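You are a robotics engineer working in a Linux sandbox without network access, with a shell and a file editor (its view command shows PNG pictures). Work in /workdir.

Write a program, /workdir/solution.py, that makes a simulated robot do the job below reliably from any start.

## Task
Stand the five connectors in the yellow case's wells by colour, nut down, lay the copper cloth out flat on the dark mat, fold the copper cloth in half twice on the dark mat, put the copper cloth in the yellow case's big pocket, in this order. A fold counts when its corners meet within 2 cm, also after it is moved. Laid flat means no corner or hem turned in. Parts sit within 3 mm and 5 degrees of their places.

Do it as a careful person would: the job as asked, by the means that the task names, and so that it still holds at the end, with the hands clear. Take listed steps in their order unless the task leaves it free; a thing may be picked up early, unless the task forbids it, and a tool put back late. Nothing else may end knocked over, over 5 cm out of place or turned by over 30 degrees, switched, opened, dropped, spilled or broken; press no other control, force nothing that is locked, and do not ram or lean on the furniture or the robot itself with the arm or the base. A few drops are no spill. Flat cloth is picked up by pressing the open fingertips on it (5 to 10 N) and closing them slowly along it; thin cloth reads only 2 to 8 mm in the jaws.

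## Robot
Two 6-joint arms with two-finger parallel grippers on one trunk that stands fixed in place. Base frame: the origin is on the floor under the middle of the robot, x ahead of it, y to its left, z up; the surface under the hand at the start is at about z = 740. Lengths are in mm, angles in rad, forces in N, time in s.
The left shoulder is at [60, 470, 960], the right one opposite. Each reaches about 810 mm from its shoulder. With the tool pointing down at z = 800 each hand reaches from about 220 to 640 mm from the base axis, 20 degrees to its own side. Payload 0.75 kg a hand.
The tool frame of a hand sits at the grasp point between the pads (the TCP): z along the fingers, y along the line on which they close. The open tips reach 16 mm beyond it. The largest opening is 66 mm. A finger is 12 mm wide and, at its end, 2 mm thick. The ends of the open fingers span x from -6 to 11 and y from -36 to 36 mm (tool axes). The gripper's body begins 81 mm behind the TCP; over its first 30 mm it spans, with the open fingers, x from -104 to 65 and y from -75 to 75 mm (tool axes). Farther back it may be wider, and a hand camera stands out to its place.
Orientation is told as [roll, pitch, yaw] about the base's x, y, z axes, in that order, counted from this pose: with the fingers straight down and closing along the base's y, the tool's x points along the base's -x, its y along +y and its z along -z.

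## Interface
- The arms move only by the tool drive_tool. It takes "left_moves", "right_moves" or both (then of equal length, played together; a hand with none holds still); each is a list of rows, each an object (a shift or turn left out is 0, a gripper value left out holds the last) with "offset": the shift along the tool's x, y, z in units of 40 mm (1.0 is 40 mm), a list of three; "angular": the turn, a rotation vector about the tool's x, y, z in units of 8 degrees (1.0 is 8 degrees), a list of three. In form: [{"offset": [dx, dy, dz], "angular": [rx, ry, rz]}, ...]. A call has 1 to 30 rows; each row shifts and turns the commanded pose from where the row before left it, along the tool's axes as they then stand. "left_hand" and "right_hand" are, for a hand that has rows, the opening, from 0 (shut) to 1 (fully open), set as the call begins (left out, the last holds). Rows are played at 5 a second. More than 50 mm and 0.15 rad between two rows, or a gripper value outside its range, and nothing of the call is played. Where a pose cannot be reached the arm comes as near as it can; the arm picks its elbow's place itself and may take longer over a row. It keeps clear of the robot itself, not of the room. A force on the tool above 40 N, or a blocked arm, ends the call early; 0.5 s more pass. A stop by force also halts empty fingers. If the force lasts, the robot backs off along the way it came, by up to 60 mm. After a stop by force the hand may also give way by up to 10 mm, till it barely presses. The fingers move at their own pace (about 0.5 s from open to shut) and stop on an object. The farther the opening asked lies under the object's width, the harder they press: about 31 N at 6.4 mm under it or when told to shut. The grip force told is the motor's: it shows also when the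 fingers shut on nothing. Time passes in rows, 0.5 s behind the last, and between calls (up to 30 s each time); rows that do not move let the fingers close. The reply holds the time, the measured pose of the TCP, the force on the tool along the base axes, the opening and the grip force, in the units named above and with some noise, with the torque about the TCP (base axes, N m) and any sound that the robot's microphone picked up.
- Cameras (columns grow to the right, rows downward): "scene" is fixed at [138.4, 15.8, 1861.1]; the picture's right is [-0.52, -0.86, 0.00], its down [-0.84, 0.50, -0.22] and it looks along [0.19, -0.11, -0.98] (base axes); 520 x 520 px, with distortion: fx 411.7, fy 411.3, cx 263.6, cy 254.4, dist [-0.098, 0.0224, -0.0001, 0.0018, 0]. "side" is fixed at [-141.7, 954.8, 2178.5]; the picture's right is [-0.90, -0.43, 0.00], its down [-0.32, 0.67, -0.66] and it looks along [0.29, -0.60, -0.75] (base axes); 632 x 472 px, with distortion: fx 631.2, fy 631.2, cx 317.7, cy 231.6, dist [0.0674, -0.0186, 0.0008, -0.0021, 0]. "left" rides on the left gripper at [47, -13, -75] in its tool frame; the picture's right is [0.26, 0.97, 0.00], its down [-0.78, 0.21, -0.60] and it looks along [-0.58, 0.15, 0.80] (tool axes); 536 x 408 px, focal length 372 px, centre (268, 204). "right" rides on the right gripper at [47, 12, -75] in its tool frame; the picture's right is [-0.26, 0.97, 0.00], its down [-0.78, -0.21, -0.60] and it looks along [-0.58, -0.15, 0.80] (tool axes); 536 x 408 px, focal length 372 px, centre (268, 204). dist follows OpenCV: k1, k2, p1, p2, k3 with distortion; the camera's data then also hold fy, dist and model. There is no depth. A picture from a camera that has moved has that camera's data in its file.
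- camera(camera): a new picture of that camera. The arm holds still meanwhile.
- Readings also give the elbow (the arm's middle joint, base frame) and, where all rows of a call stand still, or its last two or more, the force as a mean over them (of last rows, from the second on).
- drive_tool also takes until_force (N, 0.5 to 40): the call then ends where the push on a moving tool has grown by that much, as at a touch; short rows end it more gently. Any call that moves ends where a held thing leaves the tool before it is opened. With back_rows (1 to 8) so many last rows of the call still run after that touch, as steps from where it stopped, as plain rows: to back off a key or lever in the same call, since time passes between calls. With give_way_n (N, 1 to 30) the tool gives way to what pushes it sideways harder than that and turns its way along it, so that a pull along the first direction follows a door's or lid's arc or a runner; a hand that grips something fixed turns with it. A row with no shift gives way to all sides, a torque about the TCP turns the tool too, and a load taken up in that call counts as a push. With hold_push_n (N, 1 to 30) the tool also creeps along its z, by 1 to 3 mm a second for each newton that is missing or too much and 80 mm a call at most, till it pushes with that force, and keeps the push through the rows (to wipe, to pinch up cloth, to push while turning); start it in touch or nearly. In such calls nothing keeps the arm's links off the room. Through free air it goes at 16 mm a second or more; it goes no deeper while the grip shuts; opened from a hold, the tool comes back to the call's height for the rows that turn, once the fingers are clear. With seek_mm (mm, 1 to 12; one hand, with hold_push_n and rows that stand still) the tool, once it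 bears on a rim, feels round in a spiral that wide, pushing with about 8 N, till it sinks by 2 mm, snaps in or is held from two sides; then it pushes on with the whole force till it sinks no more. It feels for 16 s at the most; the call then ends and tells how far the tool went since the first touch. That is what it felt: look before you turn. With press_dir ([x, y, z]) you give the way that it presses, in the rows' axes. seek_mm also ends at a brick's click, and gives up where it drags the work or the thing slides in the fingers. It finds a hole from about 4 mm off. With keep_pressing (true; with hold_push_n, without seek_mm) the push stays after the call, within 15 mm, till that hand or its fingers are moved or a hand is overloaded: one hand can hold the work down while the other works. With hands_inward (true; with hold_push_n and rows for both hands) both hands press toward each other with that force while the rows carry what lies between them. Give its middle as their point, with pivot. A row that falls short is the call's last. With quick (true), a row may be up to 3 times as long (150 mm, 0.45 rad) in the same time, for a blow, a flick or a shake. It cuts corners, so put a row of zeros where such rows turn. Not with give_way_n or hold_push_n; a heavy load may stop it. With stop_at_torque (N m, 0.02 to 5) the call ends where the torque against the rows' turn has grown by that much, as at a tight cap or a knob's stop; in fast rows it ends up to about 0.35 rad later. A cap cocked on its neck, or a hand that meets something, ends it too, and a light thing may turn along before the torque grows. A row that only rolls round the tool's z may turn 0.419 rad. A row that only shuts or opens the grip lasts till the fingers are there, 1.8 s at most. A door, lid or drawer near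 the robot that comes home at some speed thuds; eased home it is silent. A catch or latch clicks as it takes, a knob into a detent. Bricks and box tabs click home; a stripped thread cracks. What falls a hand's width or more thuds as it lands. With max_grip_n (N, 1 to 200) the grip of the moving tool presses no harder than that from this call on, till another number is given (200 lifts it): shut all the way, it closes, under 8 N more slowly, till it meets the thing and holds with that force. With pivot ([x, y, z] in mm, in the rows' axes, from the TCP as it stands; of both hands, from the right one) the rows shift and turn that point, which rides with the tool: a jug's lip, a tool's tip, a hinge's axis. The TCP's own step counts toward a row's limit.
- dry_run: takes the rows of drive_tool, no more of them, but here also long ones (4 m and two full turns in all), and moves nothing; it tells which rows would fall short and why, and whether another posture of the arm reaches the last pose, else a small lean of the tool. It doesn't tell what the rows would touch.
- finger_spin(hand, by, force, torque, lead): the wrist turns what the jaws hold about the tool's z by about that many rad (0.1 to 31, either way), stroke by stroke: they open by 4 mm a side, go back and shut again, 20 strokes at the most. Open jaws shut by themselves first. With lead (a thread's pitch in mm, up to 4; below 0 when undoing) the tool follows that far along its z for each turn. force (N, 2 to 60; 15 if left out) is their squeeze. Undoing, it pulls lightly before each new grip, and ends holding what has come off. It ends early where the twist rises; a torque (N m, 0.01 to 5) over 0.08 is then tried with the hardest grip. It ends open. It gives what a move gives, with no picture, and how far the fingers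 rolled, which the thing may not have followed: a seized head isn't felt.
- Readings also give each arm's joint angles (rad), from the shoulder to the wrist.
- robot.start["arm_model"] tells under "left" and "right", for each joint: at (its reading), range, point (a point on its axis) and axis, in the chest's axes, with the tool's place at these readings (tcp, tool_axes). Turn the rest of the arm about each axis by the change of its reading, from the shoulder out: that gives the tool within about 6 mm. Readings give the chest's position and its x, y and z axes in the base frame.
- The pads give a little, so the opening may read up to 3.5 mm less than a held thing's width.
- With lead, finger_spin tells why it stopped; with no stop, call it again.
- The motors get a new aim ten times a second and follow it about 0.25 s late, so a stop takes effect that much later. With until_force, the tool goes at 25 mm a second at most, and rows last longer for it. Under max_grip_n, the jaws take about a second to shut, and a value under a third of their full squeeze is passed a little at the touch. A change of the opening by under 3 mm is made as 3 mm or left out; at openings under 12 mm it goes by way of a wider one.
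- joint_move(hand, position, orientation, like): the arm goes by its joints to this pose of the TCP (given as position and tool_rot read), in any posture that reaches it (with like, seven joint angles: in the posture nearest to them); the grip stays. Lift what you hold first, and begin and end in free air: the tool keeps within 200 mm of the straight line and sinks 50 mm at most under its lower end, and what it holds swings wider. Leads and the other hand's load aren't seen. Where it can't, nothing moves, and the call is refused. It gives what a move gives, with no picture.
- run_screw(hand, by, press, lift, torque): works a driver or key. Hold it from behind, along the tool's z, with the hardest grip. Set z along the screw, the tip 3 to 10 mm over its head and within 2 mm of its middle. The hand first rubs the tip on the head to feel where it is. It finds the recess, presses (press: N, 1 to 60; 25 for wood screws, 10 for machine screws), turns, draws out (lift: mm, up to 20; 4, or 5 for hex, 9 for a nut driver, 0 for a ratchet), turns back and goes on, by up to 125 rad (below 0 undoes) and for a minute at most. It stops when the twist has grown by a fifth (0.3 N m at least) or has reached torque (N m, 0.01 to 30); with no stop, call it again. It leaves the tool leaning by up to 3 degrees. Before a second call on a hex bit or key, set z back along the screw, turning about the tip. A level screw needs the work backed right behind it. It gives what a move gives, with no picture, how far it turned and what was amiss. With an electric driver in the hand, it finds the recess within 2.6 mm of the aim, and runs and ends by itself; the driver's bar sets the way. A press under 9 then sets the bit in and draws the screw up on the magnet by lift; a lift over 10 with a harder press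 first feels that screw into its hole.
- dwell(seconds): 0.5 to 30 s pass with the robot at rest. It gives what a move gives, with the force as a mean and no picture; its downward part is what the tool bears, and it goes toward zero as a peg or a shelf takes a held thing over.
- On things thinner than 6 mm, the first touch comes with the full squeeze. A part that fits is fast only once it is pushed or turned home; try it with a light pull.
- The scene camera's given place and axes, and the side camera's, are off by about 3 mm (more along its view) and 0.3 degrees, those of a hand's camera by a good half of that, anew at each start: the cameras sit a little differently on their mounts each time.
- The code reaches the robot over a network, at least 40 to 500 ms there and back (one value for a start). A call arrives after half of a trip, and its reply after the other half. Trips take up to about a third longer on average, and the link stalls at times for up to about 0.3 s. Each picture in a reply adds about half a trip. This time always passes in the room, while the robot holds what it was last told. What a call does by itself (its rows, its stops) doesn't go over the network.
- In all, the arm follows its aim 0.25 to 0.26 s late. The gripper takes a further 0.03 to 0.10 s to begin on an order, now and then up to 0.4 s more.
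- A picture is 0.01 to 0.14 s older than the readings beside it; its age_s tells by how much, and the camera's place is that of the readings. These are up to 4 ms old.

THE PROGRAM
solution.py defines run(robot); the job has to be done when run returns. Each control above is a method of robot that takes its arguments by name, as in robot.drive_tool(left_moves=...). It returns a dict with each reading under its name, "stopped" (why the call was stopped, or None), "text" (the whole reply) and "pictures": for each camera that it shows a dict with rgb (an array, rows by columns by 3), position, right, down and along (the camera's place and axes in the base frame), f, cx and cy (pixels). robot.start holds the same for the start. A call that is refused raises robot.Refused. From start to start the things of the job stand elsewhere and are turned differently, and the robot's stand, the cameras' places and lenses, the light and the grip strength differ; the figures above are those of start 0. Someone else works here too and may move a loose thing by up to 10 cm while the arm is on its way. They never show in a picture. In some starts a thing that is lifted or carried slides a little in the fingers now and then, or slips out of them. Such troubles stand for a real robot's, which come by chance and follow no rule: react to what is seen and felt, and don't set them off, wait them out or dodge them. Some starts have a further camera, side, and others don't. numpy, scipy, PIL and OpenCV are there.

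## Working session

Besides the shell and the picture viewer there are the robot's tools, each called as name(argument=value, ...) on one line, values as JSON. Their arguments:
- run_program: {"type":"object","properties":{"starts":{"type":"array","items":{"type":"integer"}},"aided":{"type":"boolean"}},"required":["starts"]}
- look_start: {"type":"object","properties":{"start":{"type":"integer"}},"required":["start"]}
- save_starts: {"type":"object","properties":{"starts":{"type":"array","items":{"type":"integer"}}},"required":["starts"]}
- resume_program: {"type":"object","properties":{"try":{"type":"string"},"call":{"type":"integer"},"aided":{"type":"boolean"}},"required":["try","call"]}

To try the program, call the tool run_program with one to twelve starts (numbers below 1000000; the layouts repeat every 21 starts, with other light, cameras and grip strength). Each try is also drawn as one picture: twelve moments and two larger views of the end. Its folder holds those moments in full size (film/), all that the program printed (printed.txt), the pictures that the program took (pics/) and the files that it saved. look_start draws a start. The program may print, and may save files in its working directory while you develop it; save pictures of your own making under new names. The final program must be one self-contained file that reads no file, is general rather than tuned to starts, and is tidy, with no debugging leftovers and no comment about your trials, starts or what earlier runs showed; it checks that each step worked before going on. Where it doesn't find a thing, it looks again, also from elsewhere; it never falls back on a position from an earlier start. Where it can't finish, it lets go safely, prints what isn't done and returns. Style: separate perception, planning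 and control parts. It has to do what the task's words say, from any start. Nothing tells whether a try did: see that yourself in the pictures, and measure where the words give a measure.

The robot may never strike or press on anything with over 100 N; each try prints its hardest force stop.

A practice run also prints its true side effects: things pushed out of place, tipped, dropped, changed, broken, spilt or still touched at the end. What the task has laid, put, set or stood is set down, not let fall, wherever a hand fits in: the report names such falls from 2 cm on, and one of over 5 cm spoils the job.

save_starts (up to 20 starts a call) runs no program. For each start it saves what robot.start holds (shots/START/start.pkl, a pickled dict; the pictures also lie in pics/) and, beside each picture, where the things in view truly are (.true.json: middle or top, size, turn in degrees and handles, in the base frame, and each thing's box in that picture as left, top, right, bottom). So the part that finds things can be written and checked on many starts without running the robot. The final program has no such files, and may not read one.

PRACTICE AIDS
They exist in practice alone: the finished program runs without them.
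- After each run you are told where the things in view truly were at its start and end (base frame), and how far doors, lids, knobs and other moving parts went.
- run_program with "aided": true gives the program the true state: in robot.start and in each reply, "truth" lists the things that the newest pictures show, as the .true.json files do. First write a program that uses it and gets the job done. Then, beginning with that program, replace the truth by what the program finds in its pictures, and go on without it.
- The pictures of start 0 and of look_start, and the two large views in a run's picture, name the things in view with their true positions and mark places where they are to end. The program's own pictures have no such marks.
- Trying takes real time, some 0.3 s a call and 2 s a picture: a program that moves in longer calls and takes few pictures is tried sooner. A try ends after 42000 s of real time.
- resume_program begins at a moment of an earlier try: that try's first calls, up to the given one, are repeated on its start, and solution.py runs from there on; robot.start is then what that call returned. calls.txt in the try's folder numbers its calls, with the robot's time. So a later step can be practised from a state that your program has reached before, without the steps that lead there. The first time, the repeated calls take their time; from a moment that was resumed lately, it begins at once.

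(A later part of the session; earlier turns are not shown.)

View /workdir/pics/a.png

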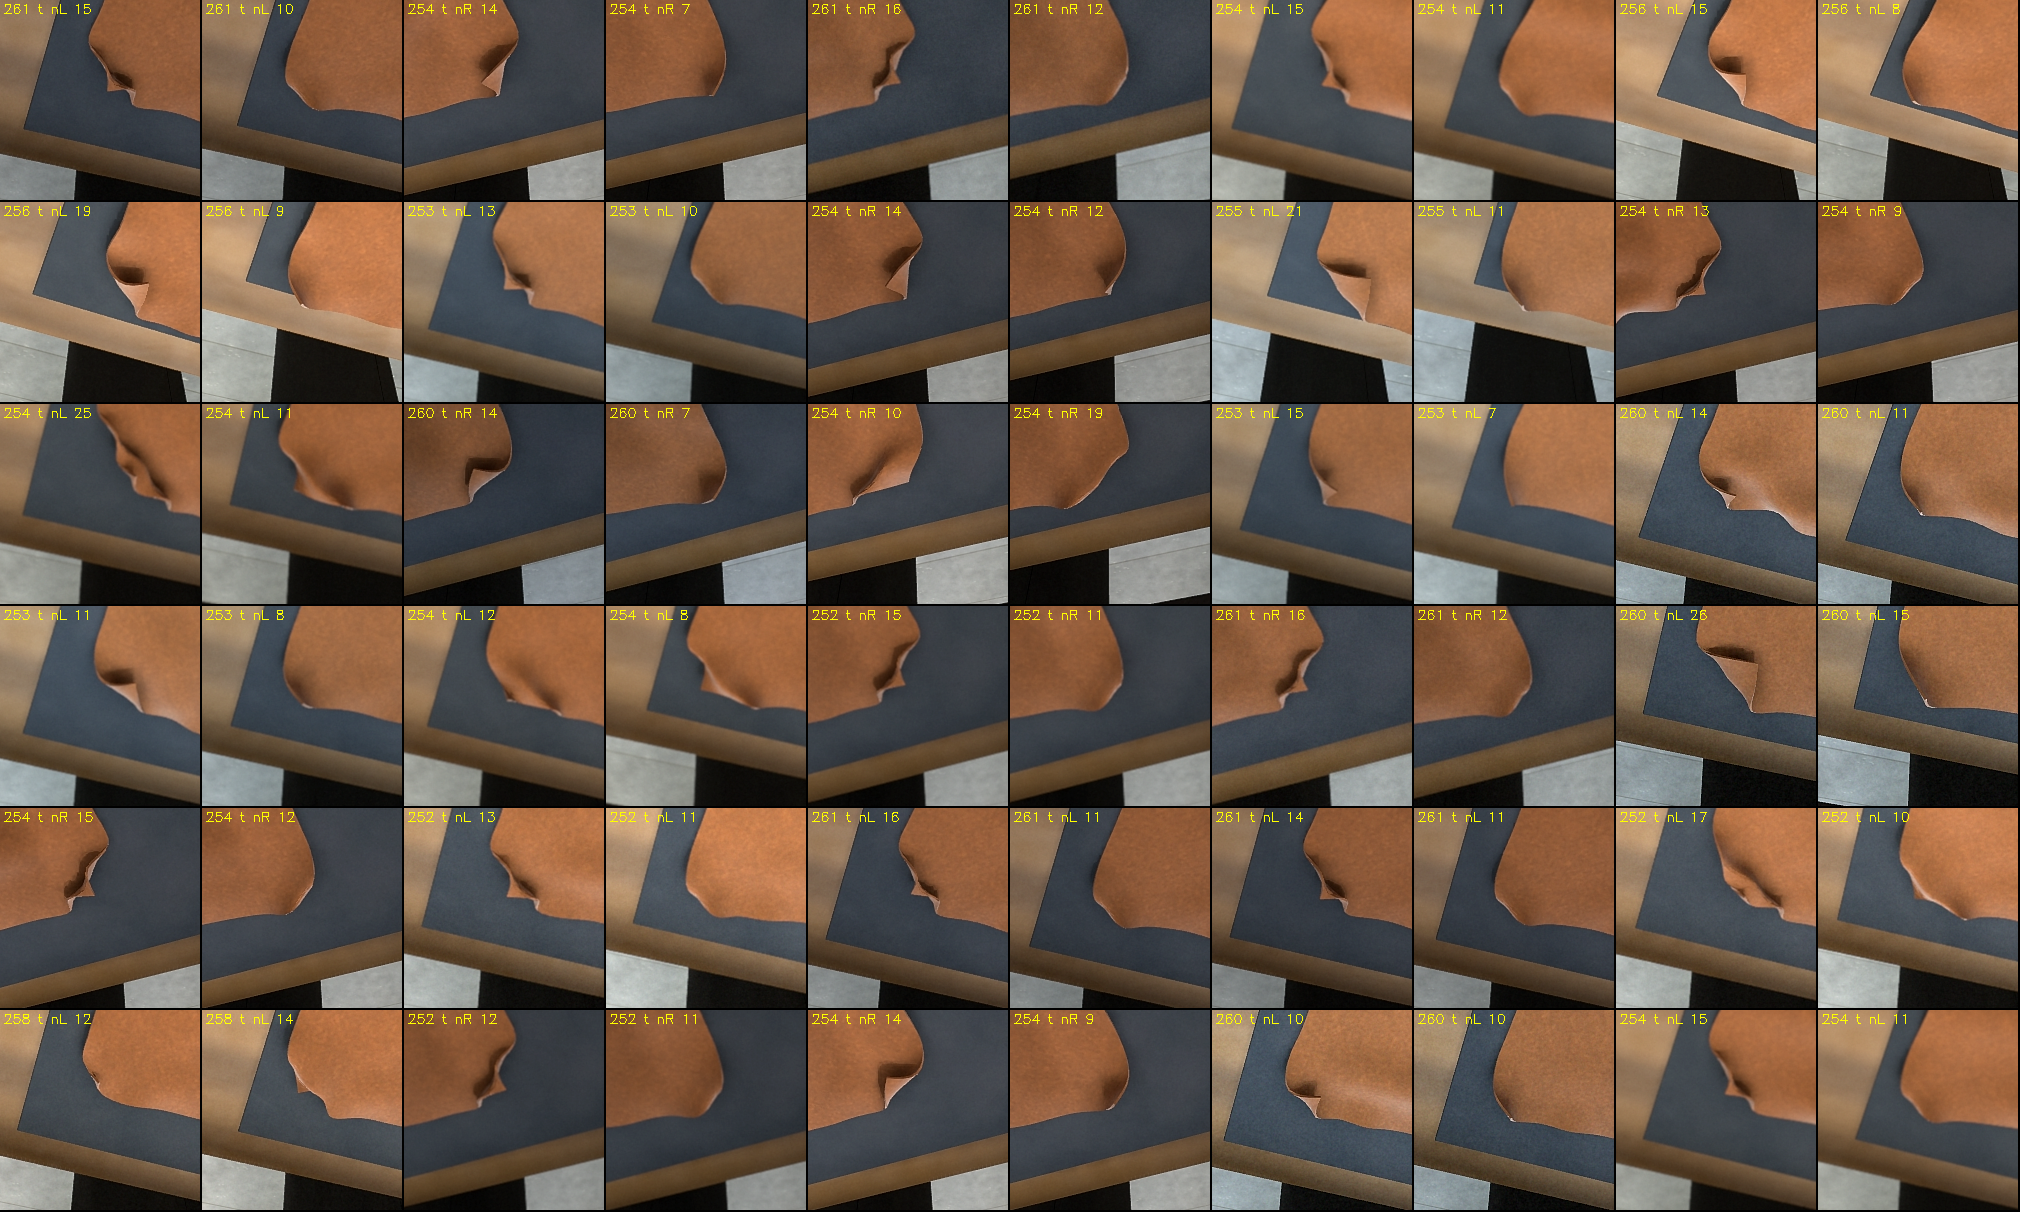

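```bash
cd /workdir; ls; wc -l src/*; cat src/80_cloth.py
```

```text
dev
mont.py
old
pics
runs
shots
solution.py
src
start0
sum.py
sum.txt
   276 src/10_geometry.py
   395 src/20_vision.py
   240 src/30_connectors.py
   256 src/35_cloth.py
   230 src/40_planning.py
   145 src/50_control.py
   106 src/60_survey.py
   348 src/70_seating.py
   632 src/80_cloth.py
   141 src/90_packing.py
  2769 total


# ======================================================================================
# Control: the cloth
# ======================================================================================

SIDE = {"left": 1, "right": -1}
OTHER_HAND = {"left": "right", "right": "left"}
SLOW_GRIP, FIRM_GRIP = 7.8, 25.0
SLOW_JAW_STEP = 1.65
SAME_FACE, OTHER_FACE = 1, -1


class Pinch:
    """A way to pinch up an edge: the inner finger stands on cloth of that bulk, the outer one sweeps the mat.

    depth is how far the middle between the open fingers lies inside the edge.
    """

    def __init__(self, gap, depth, push, bulk=0.0, most_tilt=0.0):
        self.gap, self.depth, self.push, self.bulk, self.most_tilt = gap, depth, push, bulk, most_tilt

    def tilt(self, gap):
        """The tilt that keeps the outer finger down at that opening."""
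        return min(np.arcsin(min(1.0, self.bulk / max(gap, 1.0))), self.most_tilt) + 1.5 * DEG

    def sweep(self, gap, outer, count):
        """Rows that keep the inner fingertip still while the fingers close. outer: the sign of the way outward."""
        def about_inner(opening):
            return frame(np.eye(3), (0, -outer * opening / 2, TIP))

        frames = [np.eye(4)]
        for k in range(1, count + 1):
            opening = max(0.0, gap - 2 * SLOW_JAW_STEP * k)
            roll = twist(np.r_[outer * (self.tilt(opening) - self.tilt(gap)), 0, 0, 0, 0, 0])
            frames.append(about_inner(gap + 6) @ roll @ np.linalg.inv(about_inner(opening)))
        return steps_through(frames)


class Underhand(Pinch):
    """A pinch in which the outer finger lies still under the cloth and the inner one comes down on it."""

    def sweep(self, gap, outer, count):
        return super().sweep(gap, -outer, count)


# Pinches that are tried one after another till one holds.
ONE_LAYER = [Pinch(38, 12, 5), Pinch(46, 16, 5), Pinch(56, 21, 6)]
FOUR_LAYERS = [Pinch(42, 4, 6, 6.5, 0.33), Pinch(60, 18, 7, 6.5, 0.33)]
# Ridge pinches: opening, push.
RIDGES = [(42, 7), (46, 8.5)]
CREASE_RIDGES = [(44, 8.5), (46, 10)]


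def in_reach(poses):
    if any(p is None for p in poses.values()):
        raise Setback("the cloth is out of reach")
    return poses


class Hold:
    """How a hand holds a tip: its yaw and lean at the pinch, the way to its outer finger, where on
    the flat cloth the fingertips are, counted from the tip, and which face is to come up."""

    SLIP = 3.5

    def __init__(self, p, gap, tip):
        self.yaw, self.lean, self.face = p[3], p[4:], SAME_FACE
        self.outer = left_of(way(p[3])) * np.sign(left_of(way(p[3])) @ tip.outward)
        self.skew = wrap(heading(self.outer) - heading(tip.outward))
        offset = moved(frame_of(p), TIP * UP)[:2] - (gap / 2 - self.SLIP) * self.outer - tip.xy
        self.depth, self.aside = -offset @ tip.outward, offset @ left_of(tip.outward)

    def place(self, tip):
        """Where the fingertips are when the held tip lies there."""
        return tip.xy - self.depth * tip.outward + self.face * self.aside * left_of(tip.outward)

    def turn(self, outward):
        """The turn of the hand after which the held tip lies that way."""
        return wrap(heading(self.face * turned(outward, self.face * self.skew)) - heading(self.outer))


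class Handling:
    """Takes, carries and lays the cloth."""

    # The fingers let go low and tilted outward: a tip that was bent upright would stay raised.
    LAY_TILT, LAY_HEIGHT = 0.6, 17.0
    CREEP = 1.0

    def __init__(self, job):
        self.job, self.rig, self.arms, self.held = job, job.rig, job.rig.arms, job.held

    def shape(self):
        return self.job.first_seen(Shape.seen_in, "cloth", [hand for hand in HANDS if hand not in self.held])

    def floor(self, hand, xy=None):
        """The height at which this hand meets what lies under the cloth."""
        z = MAT_Z if xy is None else support_z(xy, self.job.mat, self.job.case)
        return z + self.job.touch[HANDS.index(hand)]

    def holds(self, hand):
        return 0.9 < self.rig.gap(hand) < 20

    def tips(self, hand):
        return moved(self.rig.tool(hand), TIP * UP)

    def move(self, stations, **options):
        """Leads the hands through stations (hand: pose)."""
        stopped = self.rig.glide({hand: [station[hand] for station in stations] for hand in stations[0]}, **options)
        if stopped and stopped != OUT_OF_REACH:
            raise Setback(stopped)

    def carry(self, stations, **options):
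        self.move(stations, **options)
        if not all(self.holds(hand) for hand in stations[0]):
            raise Setback("the cloth has left the fingers")

    def hover(self, poses):
        """Brings the open hands to these poses from above, with an idle hand out of the way."""
        self.job.park(*(hand for hand in HANDS if hand not in poses and hand not in self.held))
        over = {hand: self.arms[hand].reaching(p[:2], 870, p[3], p[4:]) for hand, p in poses.items()}
        near = all(norm(self.rig.pose(hand)[:2] - p[:2]) < 75 for hand, p in poses.items())
        self.move([over] * (not near) + [poses], pace=25 if near else 45, gaps=dict.fromkeys(poses, FULL_GAP), rest=1)

    def look_along(self, sights, run):
        """Close-ups of places (hand: tip) along their outward ways, if the hands turn so, from run mm short of them."""
        poses = {}
        for hand, sight in sights.items():
            bearing = self.arms[hand].bearing(sight.xy)
            yaw = bearing + np.clip(wrap(heading(sight.outward) - bearing), -2.1, 2.1)
            over_case = (np.abs(unplaced(self.job.case, sight.xy)) < CASE_HALF).all()
            poses[hand] = self.arms[hand].reaching(sight.xy - run * way(yaw), 853 if over_case else 815, yaw)
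        self.move([poses], pace=45, rest=1, gaps=dict.fromkeys(poses, FULL_GAP))
        return {hand: self.rig.look(hand) for hand in sights}

    def pinch_poses(self, spots, pinch):
        return in_reach({hand: pinch_pose(self.arms[hand], tip.flat(), self.floor(hand, tip.xy) + pinch.bulk / 2,
                                          pinch.depth, pinch.tilt(pinch.gap)) for hand, tip in spots.items()})

    def locate(self, spots, poses):
        """Looks at each tip from two places over its pinch."""
        views = {hand: [] for hand in spots}
        for inward in (50, 0):
            shifts = {hand: inward * tip.outward + 14 * way(poses[hand][3]) for hand, tip in spots.items()}
            self.hover({hand: backed(poses[hand], 50) - np.r_[shift, 0, 0, 0, 0] for hand, shift in shifts.items()})
            for hand in spots:
                views[hand].append(self.rig.look(hand))
        found = {hand: tip_in_space(*views[hand], tip, self.floor(hand, tip.xy), 32) for hand, tip in spots.items()}
        if None in found.values():
            raise Setback("a corner is not where it was")
        return found

    def take(self, spots, pinches=ONE_LAYER, aimed=True):
        """Pinches a tip with each hand; if aimed, where the hand's camera shows it."""
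        spots, waiting = dict(spots), list(spots)
        for pinch in pinches:
            if aimed:
                seeking = {hand: spots[hand] for hand in waiting}
                spots.update(self.locate(seeking, self.pinch_poses(seeking, pinch)))
            poses = self.pinch_poses({hand: spots[hand] for hand in waiting}, pinch)
            self.hover({hand: backed(p, 42) for hand, p in poses.items()})
            self.rig.descend(poses, [30, 20], backed)
            for hand in waiting if aimed else []:
                seen = tip_near(self.rig.look(hand), spots[hand], self.floor(hand, spots[hand].xy), 10) or spots[hand]
                poses[hand][:2] += seen.xy - spots[hand].xy
                spots[hand] = seen
            self.touch_down(poses, pinch.gap, pinch.push)
            self.held.update({hand: Hold(self.rig.pose(hand), pinch.gap, spots[hand].flat()) for hand in waiting})
            self.shut(waiting, pinch.push, pinch)
            waiting = self.empty_handed(waiting)
            if not waiting:
                return spots
        raise Setback("the fingers get no hold on the cloth")

    def ridge_poses(self, spots, lean=0.0):
        return in_reach({hand: ridge_pose(self.arms[hand], spot, self.floor(hand, spot.xy), lean)
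                         for hand, spot in spots.items()})

    def take_ridges(self, spots, lean=0.0, ridges=RIDGES):
        """Pinches a ridge of the upper layer with each hand, with as much cloth from either side."""
        waiting = list(spots)
        for gap, push in ridges:
            poses = self.ridge_poses({hand: spots[hand] for hand in waiting}, lean)
            self.rig.descend(poses, [30, 20], backed)
            self.touch_down(poses, gap, push)
            self.held.update({hand: Hold(self.rig.pose(hand), gap, spots[hand]) for hand in waiting})
            self.shut(waiting, push)
            waiting = self.empty_handed(waiting)
            if not waiting:
                return
        raise Setback("the fingers get no hold on the cloth")

    def empty_handed(self, hands):
        """Opens and lifts those of the hands that have shut on nothing. Gives them."""
        empty = [hand for hand in hands if not self.holds(hand)]
        if empty:
            self.rig.still(empty, 1, gaps=dict.fromkeys(empty, 20))
            self.move([self.lift_off(empty, 40)])
        return empty

    def touch_down(self, poses, gap, push):
        """Presses the open fingertips down at these poses. Under the load they creep away from the shoulder."""
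        rig = self.rig
        poses = {hand: p - np.r_[self.CREEP * way(self.arms[hand].bearing(p)), 0, 0, 0, 0] for hand, p in poses.items()}
        for height in (12, 10, 9):
            rig.descend(poses, [height], gaps=dict.fromkeys(poses, gap))
            if all(norm(rig.pose(hand)[:2] - p[:2]) < 2.5 for hand, p in poses.items()):
                break
        rig.descend(poses, [3, -2])
        for _ in range(3):
            rig.still(poses, 4, hold_push_n=push)
            heights = {hand: rig.pose(hand)[2] - p[2] for hand, p in poses.items()}
            if max(heights.values()) < 6:
                break
        for hand, height in heights.items():
            self.job.touch[HANDS.index(hand)] += 0.3 * np.clip(height, -3, 3)

    def shut(self, hands, push, pinch=None):
        """Closes slowly; with the hands at rest, or moving as a pinch at an edge calls for."""
        count = int(max(self.rig.gap(hand) for hand in hands) / 2 / SLOW_JAW_STEP) + 4
        rows = dict.fromkeys(hands, [np.zeros(6)] * count)
        for hand in hands if pinch else []:
            outer = np.sign(self.rig.tool(hand)[:2, 1] @ self.held[hand].outer)
            rows[hand] = pinch.sweep(self.rig.gap(hand), outer, count)
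        shut = dict.fromkeys(hands, 0)
        self.rig.drive(rows, gaps=shut, hold_push_n=push, max_grip_n=SLOW_GRIP)
        self.rig.still(hands, 2, gaps=shut, hold_push_n=push, max_grip_n=FIRM_GRIP)

    def station(self, places, height, turns, leans=None):
        """Poses with the fingertips that high over the mat, each hand turned from its yaw at the pinch."""
        poses = {}
        for hand, xy in places.items():
            arm = self.arms[hand]
            yaw = np.clip(self.held[hand].yaw + turns[hand], arm.bearing(xy) - 2.3, arm.bearing(xy) + 2.3)
            poses[hand] = arm.reaching(xy, self.floor(hand) + height, yaw, leans[hand] if leans else (0.0, 0.0))
        return poses

    def over(self, targets, height, tilt=0.0, shift=(0.0, 0.0)):
        """Poses that have the held tips over their targets."""
        return self.station({hand: self.held[hand].place(tip) + shift for hand, tip in targets.items()}, height,
                            {hand: self.held[hand].turn(tip.outward) for hand, tip in targets.items()},
                            {hand: -tilt * tip.outward for hand, tip in targets.items()})

    def lift_off(self, hands, height=30):
        return {hand: raised(self.rig.pose(hand), height) for hand in hands}

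    def release(self, poses, gap=22):
        """Comes down to the poses, opens and draws the fingers back, so that nothing is taken along."""
        self.rig.descend(poses, [12, 5, 0])
        self.rig.still(poses, 1, gaps=dict.fromkeys(poses, gap))
        away = {hand: withdrawn(p, 40) for hand, p in poses.items()}
        self.move([away, {hand: raised(p, 30) for hand, p in away.items()}], pace=12)
        for hand in poses:
            del self.held[hand]

    def let_go(self):
        """Lowers whatever the hands still hold to the mat, and opens them."""
        holding = [hand for hand in self.held if self.holds(hand)]
        places = {hand: self.tips(hand)[:2] for hand in holding}
        if any(self.tips(hand)[2] > MAT_Z + 40 for hand in holding):
            middle = np.mean(list(places.values()), 0)
            shift = np.clip((420, self.job.mat[1] / 2) - middle, -400, 400)
            turns = dict.fromkeys(holding, 0.0)
            places = {hand: xy + shift for hand, xy in places.items()}
            height = max(self.tips(hand)[2] for hand in holding) - MAT_Z
            self.rig.glide({hand: [self.station({hand: xy}, z, turns)[hand] for z in (max(height, 130), 30)]
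                            for hand, xy in places.items()}, pace=20)
        self.rig.still(HANDS, 2, gaps=dict.fromkeys(HANDS, 40))
        self.held.clear()


class Spreading(Handling):
    """Lays the cloth out flat."""

    EDGE_HEIGHT = 40.0
    # The hands draw the cloth this far toward the robot as they lay it.
    DRAWN_ALONG = 8.0
    # A roll is this long only if its tail is a corner.
    FULL_ROLL = 365.0

    def fetch(self, shape):
        """Takes the cloth by its upper layer, wherever it is, and lays it down anew on the left of the mat."""
        spot = shape.core()
        on_mat = support_z(spot, self.job.mat, self.job.case) <= MAT_Z
        hand = "left" if on_mat and norm(spot - self.arms["left"].shoulder[:2]) < 710 else "right"
        spots = {hand: Tip(spot, spot - self.arms[hand].shoulder[:2])}
        self.hover({hand: backed(self.ridge_poses(spots)[hand], 60)})
        self.take_ridges(spots)
        if hand == "left":
            self.draw_out(spot, self.roll_line())
            self.put_down("left")
        else:
            heap = np.array([380.0, 30.0])
            self.carry([self.lift_off([hand]), self.station({hand: spot}, 340, {hand: 0.0}),
                        self.station({hand: heap + (0, 60)}, 340, {hand: 0.0})], pace=25)
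            self.release(self.station({hand: heap}, 45, {hand: 0.0}), 40)

    def roll_line(self):
        return max(340, self.job.mat[0] - 108)
< truncated lines 323-379 >
...EIGHT, self.LAY_TILT))
        return ends["right"]

    def lay_again(self, shape):
        corners = shape.corners()
        self.lay_by(best_edge(self.arms, zip(corners, corners[1:] + corners[:1]), shape), shape)

    def lay_by_near_edge(self, shape):
        self.lay_by(share_out(self.arms, sorted(shape.corners(), key=lambda tip: tip.xy[0])[:2])[1], shape)

    def turn_over(self, shape):
        """Lays the cloth by its far corners, which brings up what was turned under."""
        self.lay_by(share_out(self.arms, sorted(shape.corners(), key=lambda tip: tip.xy[0])[2:])[1], shape)

    def lay_by(self, corners, shape):
        self.lay_by_edge(OTHER_FACE if turns_over(self.take(corners), shape) else SAME_FACE)

    def lay_by_edge(self, face):
        """Hangs the cloth from two neighbouring corners and lays it toward the robot, its far hem dragging."""
        for hold in self.held.values():
            hold.face = face
        middle = cloth_place(self.job.mat) + (self.DRAWN_ALONG, 0)
        diagonals = {hand: np.array([-1, SIDE[hand]]) for hand in HANDS}
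        targets = {hand: Tip(middle + diagonal * CLOTH_SIDE / 2, diagonal) for hand, diagonal in diagonals.items()}

        def over(run, height, tilt=0.0):
            """Tips that are turned over are bent down, and upright fingers bend them back."""
            return self.over(targets, height, tilt if face == SAME_FACE else 0.2 * tilt, (run, 0))

        start, first = self.lift_off(HANDS), over(200, 300)
        half_way = {hand: (start[hand] + first[hand]) / 2 for hand in HANDS}
        self.carry([start, half_way, first, over(300, 345)], pace=25, rest=2)
        self.carry([over(run, height) for run, height in ((240, 270), (150, 215), (40, 215), (10, 345))], pace=28)
        farthest = min(362, self.job.mat[0] + MAT_HALF - targets["left"].xy[0] - 18)
        self.carry([over(farthest, 340)], pace=25, rest=4)
        height = self.EDGE_HEIGHT
        steps = (farthest - 35, 285), (235, 262), (130, 190), (45, 55 + height, 0.2), (14, 17 + height, 0.45)
        self.carry([over(*step) for step in steps], pace=20)
        self.release(over(0, height, self.LAY_TILT))

    def look_at_corners(self, shape):
        """Finds the open cloth's corners, anticlockwise from the near right; their flaw is how blunt they look.

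        Seen from over the cloth, a corner that is only raised looks whole.
        """
        self.corners = near_right, far_right, far_left, near_left = frame_tips(shape.frame())
        for tips in ({"left": far_left, "right": far_right}, {"left": near_left, "right": near_right}):
            for hand, view in self.look_along(tips, 75).items():
                tips[hand].flaw = bluntness(view, tips[hand], MAT_Z + 2)
        self.job.report("corners cut off by " + ", ".join(f"{tip.flaw:.1f}" for tip in self.corners) + " mm")
        return self.corners

    def smooth(self, shape):
        """One hand holds the cloth down, while the other one flattens what is turned in or up on its side."""
        for hand, other in OTHER_HAND.items():
            dents = [dent for dent in turned_in(self.corners, NEAT_CORNERS)
                     if SIDE[hand] * (dent.xy[1] - shape.middle[1]) > 0]
            if dents:
                self.pin_down(other, shape.middle + (0, 100 * SIDE[other]))
            for dent in dents:
                self.brush(hand, dent)

    def pin_down(self, hand, xy):
        """Presses the cloth to the mat there with one hand, while the other one makes room."""
        other = OTHER_HAND[hand]
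        pin = self.arms[hand].reaching(xy, self.floor(hand), self.arms[hand].bearing(xy))
        aside = (xy[0] - 60, xy[1] + 260 * SIDE[other])
        waiting = self.arms[other].reaching(aside, self.floor(other) + 70, self.arms[other].bearing(aside))
        lifted = {hand: self.lift_off([hand], 45 * (self.tips(hand)[2] < 850))[hand] for hand in HANDS}
        self.move([lifted, {hand: raised(pin, 50), other: waiting}], pace=40, gaps={hand: 8, other: 0})
        self.rig.descend({hand: pin}, [25, 10, 0])
        self.rig.still([hand], 4, hold_push_n=8, keep_pressing=True)

    def brush(self, hand, dent):
        """Passes outward just above the cloth, which turns a flap back, and presses the flap down."""
        arm = self.arms[hand]
        yaw = arm.bearing(dent.xy) + wrap(heading(dent.outward) - arm.bearing(dent.xy), np.pi / 2)

        def over(run, height):
            return {hand: arm.reaching(dent.xy + run * dent.outward, self.floor(hand) + height, yaw)}

        runs = np.linspace(-dent.flaw - 24, dent.flaw - 3, 4)
        self.move([over(runs[0] - 14, 45)], pace=35)
        self.rig.descend(over(runs[0] - 7, 0), [25, 12])
        for run in runs:
            self.rig.settle(over(run, 4))
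        self.rig.settle(over(runs[-1], -1))
        self.rig.still([hand], 4, hold_push_n=3)
        self.move([self.lift_off([hand], 45)], pace=25)


class Folding(Handling):
    """Folds the flat cloth twice and puts it into the pocket.

    For a fold the hands lift the cloth by the line of the crease, so that its halves hang
    side by side, and lay them down together.
    """

    # The ways down: how far the hands are short of their landing, their height, the share of their tilt.
    # The doubled cloth hangs splayed, and its leading half must be dragged back before it bears.
    FIRST_DRAPE = [(202, 164, 0.0), (182, 140, 0.0), (130, 112, 0.0), (65, 70, 0.3), (15, 30, 0.8), (0, 12, 1.0)]
    SECOND_DRAPE = [(250, 170, 0.0), (205, 152, 0.0), (160, 134, 0.0), (110, 102, 0.0), (60, 66, 0.3), (15, 30, 0.8),
                    (0, 12, 1.0)]
    # On a bared hem the fingers stand with their outer edges; later they lean on to make room for the far hand.
    ON_EDGE = 0.42
    LEANING_BACK = np.array([0.74, 0.0])
    PEEL = 23.0
    FOLD_TILT, FOLD_RUN = 0.62, 6.5

    def find_hems(self, hems, lean=0.0, pinch=None):
        """The hems as the hands' cameras show them from over their pinches."""
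        poses = self.pinch_poses(hems, pinch) if pinch else self.ridge_poses(hems, lean)
        self.hover({hand: backed(p, 42) for hand, p in poses.items()})
        found = {hand: hem_near(self.rig.look(hand), hem, self.floor(hand)) for hand, hem in hems.items()}
        if None in found.values():
            raise Setback("a hem is not where it was")
        return found

    def peel(self, hem):
        """Slides the upper layer back from the open hem, for a pinch takes one layer only."""
        start, finish = (self.ridge_poses({"left": hem.inside(depth)}, self.ON_EDGE) for depth in (9, 9 + self.PEEL))
        self.rig.descend(start, [30, 20], backed)
        self.touch_down(start, 42, 5)
        self.rig.slide("left", start["left"], finish["left"], 5)
        self.move([self.lift_off(["left"], 30)], pace=30)

    def take_lower_layer(self, hem):
        """The left hand takes the lower layer at the open hem, on which the upper one then rides, and leans back."""
        def station(xy, height):
            return self.station({"left": xy}, height, {"left": 0.0}, {"left": self.held["left"].lean})

        self.peel(self.find_hems({"left": hem}, self.ON_EDGE)["left"])
        for _ in range(3):
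            hem = self.find_hems({"left": hem}, self.ON_EDGE)["left"]
            self.take_ridges({"left": hem.inside(5.5)}, self.ON_EDGE)
            xy = self.tips("left")[:2]
            self.held["left"].lean = self.LEANING_BACK
            self.carry([station(xy, 24)], pace=12)
            self.rig.settle(station(xy, 27))
            if not lies_at(self.rig.look("left"), hem, self.floor("left")):
                return
            self.release(station(xy - 12 * hem.outward, 8), 42)
        raise Setback("the fingers get no hold on the lower layer")

    def drape(self, ends, trailing, steps, tilts, aside=0.0):
        """Lifts the cloth and lays it so that it trails behind the hands, which come in from aside."""
        turns = dict.fromkeys(ends, 0.0)

        def station(places, height, share):
            leans = {hand: self.held[hand].lean + share * np.array(tilts[hand]) for hand in ends}
            return self.station(places, height, turns, leans)

        def over(run, height, share):
            shift = run * trailing + aside * np.clip((run - 130) / 100, 0, 1) * left_of(trailing)
            return station({hand: xy + shift for hand, xy in ends.items()}, height, share)

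        hanging, *sinking, landed = (over(*step) for step in steps)
        lifted = station({hand: self.tips(hand)[:2] for hand in ends}, 178, 0.0)
        self.carry([self.lift_off(ends, 25), lifted, hanging], pace=16, rest=3)
        self.carry(sinking, pace=16)
        self.release(landed)

    def halve(self, shape):
        """The first fold: its crease comes to lie across the mat, away from the robot."""
        right, _, left, _ = side_middles(shape.frame())
        hems = self.find_hems({"left": left, "right": right})
        self.take_ridges({hand: hem.inside(10) for hand, hem in hems.items()})
        half = norm(self.tips("left") - self.tips("right")) / 2 + 1
        ends = {hand: strip_place(self.job.mat) + (0, SIDE[hand] * half) for hand in HANDS}
        self.drape(ends, way(np.pi), self.FIRST_DRAPE, dict.fromkeys(HANDS, (-0.3, 0)))

    def quarter(self, shape):
        """The second fold: its crease comes to lie toward the case."""
        _, far, _, near = side_middles(shape.frame())
        self.take_lower_layer(near)
        far = self.find_hems({"right": far})["right"]
        self.take_ridges({"right": far.inside(13)}, ridges=CREASE_RIDGES)
        span = norm(self.tips("left") - self.tips("right")) + 1
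        end = packet_place(self.job.case)
        for hold in self.held.values():
            hold.lean = hold.lean + (0, 0.3)
        ends, tilts = {"left": end, "right": end + (span, 0)}, {"left": (-0.3, 0), "right": (0, 0)}
        self.drape(ends, way(np.pi / 2), self.SECOND_DRAPE, tilts, end[0] - 320)

    def take_fold(self, fold, run, tilt):
        """Slides the outer finger under the fold and brings the inner one down on it, which pleats no layer."""
        pinch = Underhand(36, 0, 3)

        def under(depth):
            z = self.floor("right", fold.xy) + pinch.gap / 2 * np.sin(tilt)
            middle = depth + pinch.gap / 2 * np.cos(tilt)
            return in_reach({"right": pinch_pose(self.arms["right"], fold, z, middle, tilt)})

        start, finish = under(-11), under(run)
        self.rig.descend(start, [32, 20], gaps={"right": pinch.gap})
        self.touch_down(start, pinch.gap, pinch.push)
        self.rig.slide("right", start["right"], finish["right"], pinch.push)
        self.held["right"] = Hold(self.rig.pose("right"), pinch.gap, fold)
        self.shut(["right"], pinch.push, pinch)
        return not self.empty_handed(["right"])

    def take_packet(self, shape, forward):
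        """Takes the packet by the middle of its last fold, where no layer can be missed.

        Gives a function for the poses in which that fold faces forward.
        """
        def station(xy, height, tilt=0.45):
            return self.station({"right": xy}, height, {"right": self.held["right"].turn(forward)},
                                {"right": -tilt * forward})

        fold = side_middles(shape.frame())[0]
        for run in (self.FOLD_RUN, self.FOLD_RUN + 10):
            fold = self.find_hems({"right": fold}, pinch=FOUR_LAYERS[0])["right"]
            if self.take_fold(fold, run, self.FOLD_TILT):
                return station
        self.take(self.find_hems({"right": fold}, pinch=FOUR_LAYERS[0]), FOUR_LAYERS, aimed=False)
        return station

    def look_at_stack(self, shape):
        """Gives how far apart the packet's free corners lie."""
        corner = frame_tips(shape.frame())[3]
        z = support_z(shape.middle, self.job.mat, self.job.case)
        hand = "left" if z == MAT_Z else "right"
        view = self.look_along({hand: Tip(corner.xy, -corner.outward)}, 45)[hand]
        self.stack = Stack(view, corner, z)
        self.job.report(f"corners {self.stack.spread:.1f} mm apart, the top one off by {-self.stack.offset.round()}")
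        return self.stack.spread

    def look_at_strip(self, shape):
        """Gives how far apart the corners lie after the first fold."""
        near_right, _, _, near_left = frame_tips(shape.frame())
        corners = {"left": near_left, "right": near_right}
        views = self.look_along({hand: Tip(tip.xy, -tip.outward) for hand, tip in corners.items()}, 45)
        left, right = (Stack(views[hand], corners[hand], MAT_Z).spread for hand in HANDS)
        self.job.report(f"corners {left:.1f} and {right:.1f} mm apart")
        return max(left, right)

    def draw_top(self, shape):
        """Draws the packet's top corner, and the upper half with it, over the corners that show under it."""
        arm, stack = self.arms["left"], self.stack
        xy = stack.top - 32 * frame_tips(shape.frame())[3].outward
        start = arm.reaching(xy, self.floor("left") + 6, arm.bearing(xy))
        self.hover({"left": raised(start, 45)})
        self.rig.descend({"left": start}, [30, 20], gaps={"left": 8})
        self.touch_down({"left": start}, 8, 3)
        start[:2] = self.rig.pose("left")[:2]
        self.rig.slide("left", start, start + np.r_[top_shift(stack), 0, 0, 0, 0], 3)
        self.move([self.lift_off(["left"], 12), self.lift_off(["left"], 45)], pace=15)

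    def square_up(self, shape):
        """Tows the packet over the mat with its fold raised, so that its layers pull straight."""
        self.job.park("left")
        entry = pocket_entry(self.job.case)
        station = self.take_packet(shape, entry.outward)
        start = self.tips("right")[:2]
        end = start + np.clip((entry.inside(88).xy - start) * (0.3, 1), -150, 40)
        path = [station(start + share * (end - start), height) for share, height in ((0.3, 68), (0.65, 72))]
        self.carry([self.lift_off(["right"], 25), *path, station(end - 14 * entry.outward, 32)], pace=12)
        self.release(station(end, 14), 30)

    def stow(self, shape):
        """Tows the packet into the pocket."""
        self.job.find_landmarks()
        entry = pocket_entry(self.job.case)
        inward = entry.outward
        station = self.take_packet(shape, inward)
        start = self.tips("right")[:2]

        def beyond_wall(run, height, tilt=0.45):
            return station(entry.xy + run * inward + 10 * np.clip(1 - run / 150, 0, 1) * left_of(inward), height, tilt)

        way_left = (entry.xy - start) @ inward
        run_up = [station(start + 0.4 * (entry.xy - start), 45)] * int(way_left > 60)
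        steps = (-20, 72), (40, 70), (100, 55)
        over_wall = [beyond_wall(run, height) for run, height in steps if run > 15 - way_left]
        self.carry([self.lift_off(["right"], 25), *run_up, *over_wall, beyond_wall(172, 28, 0.3)], pace=12)
        self.release(beyond_wall(182, 16, 0.3), 30)
```

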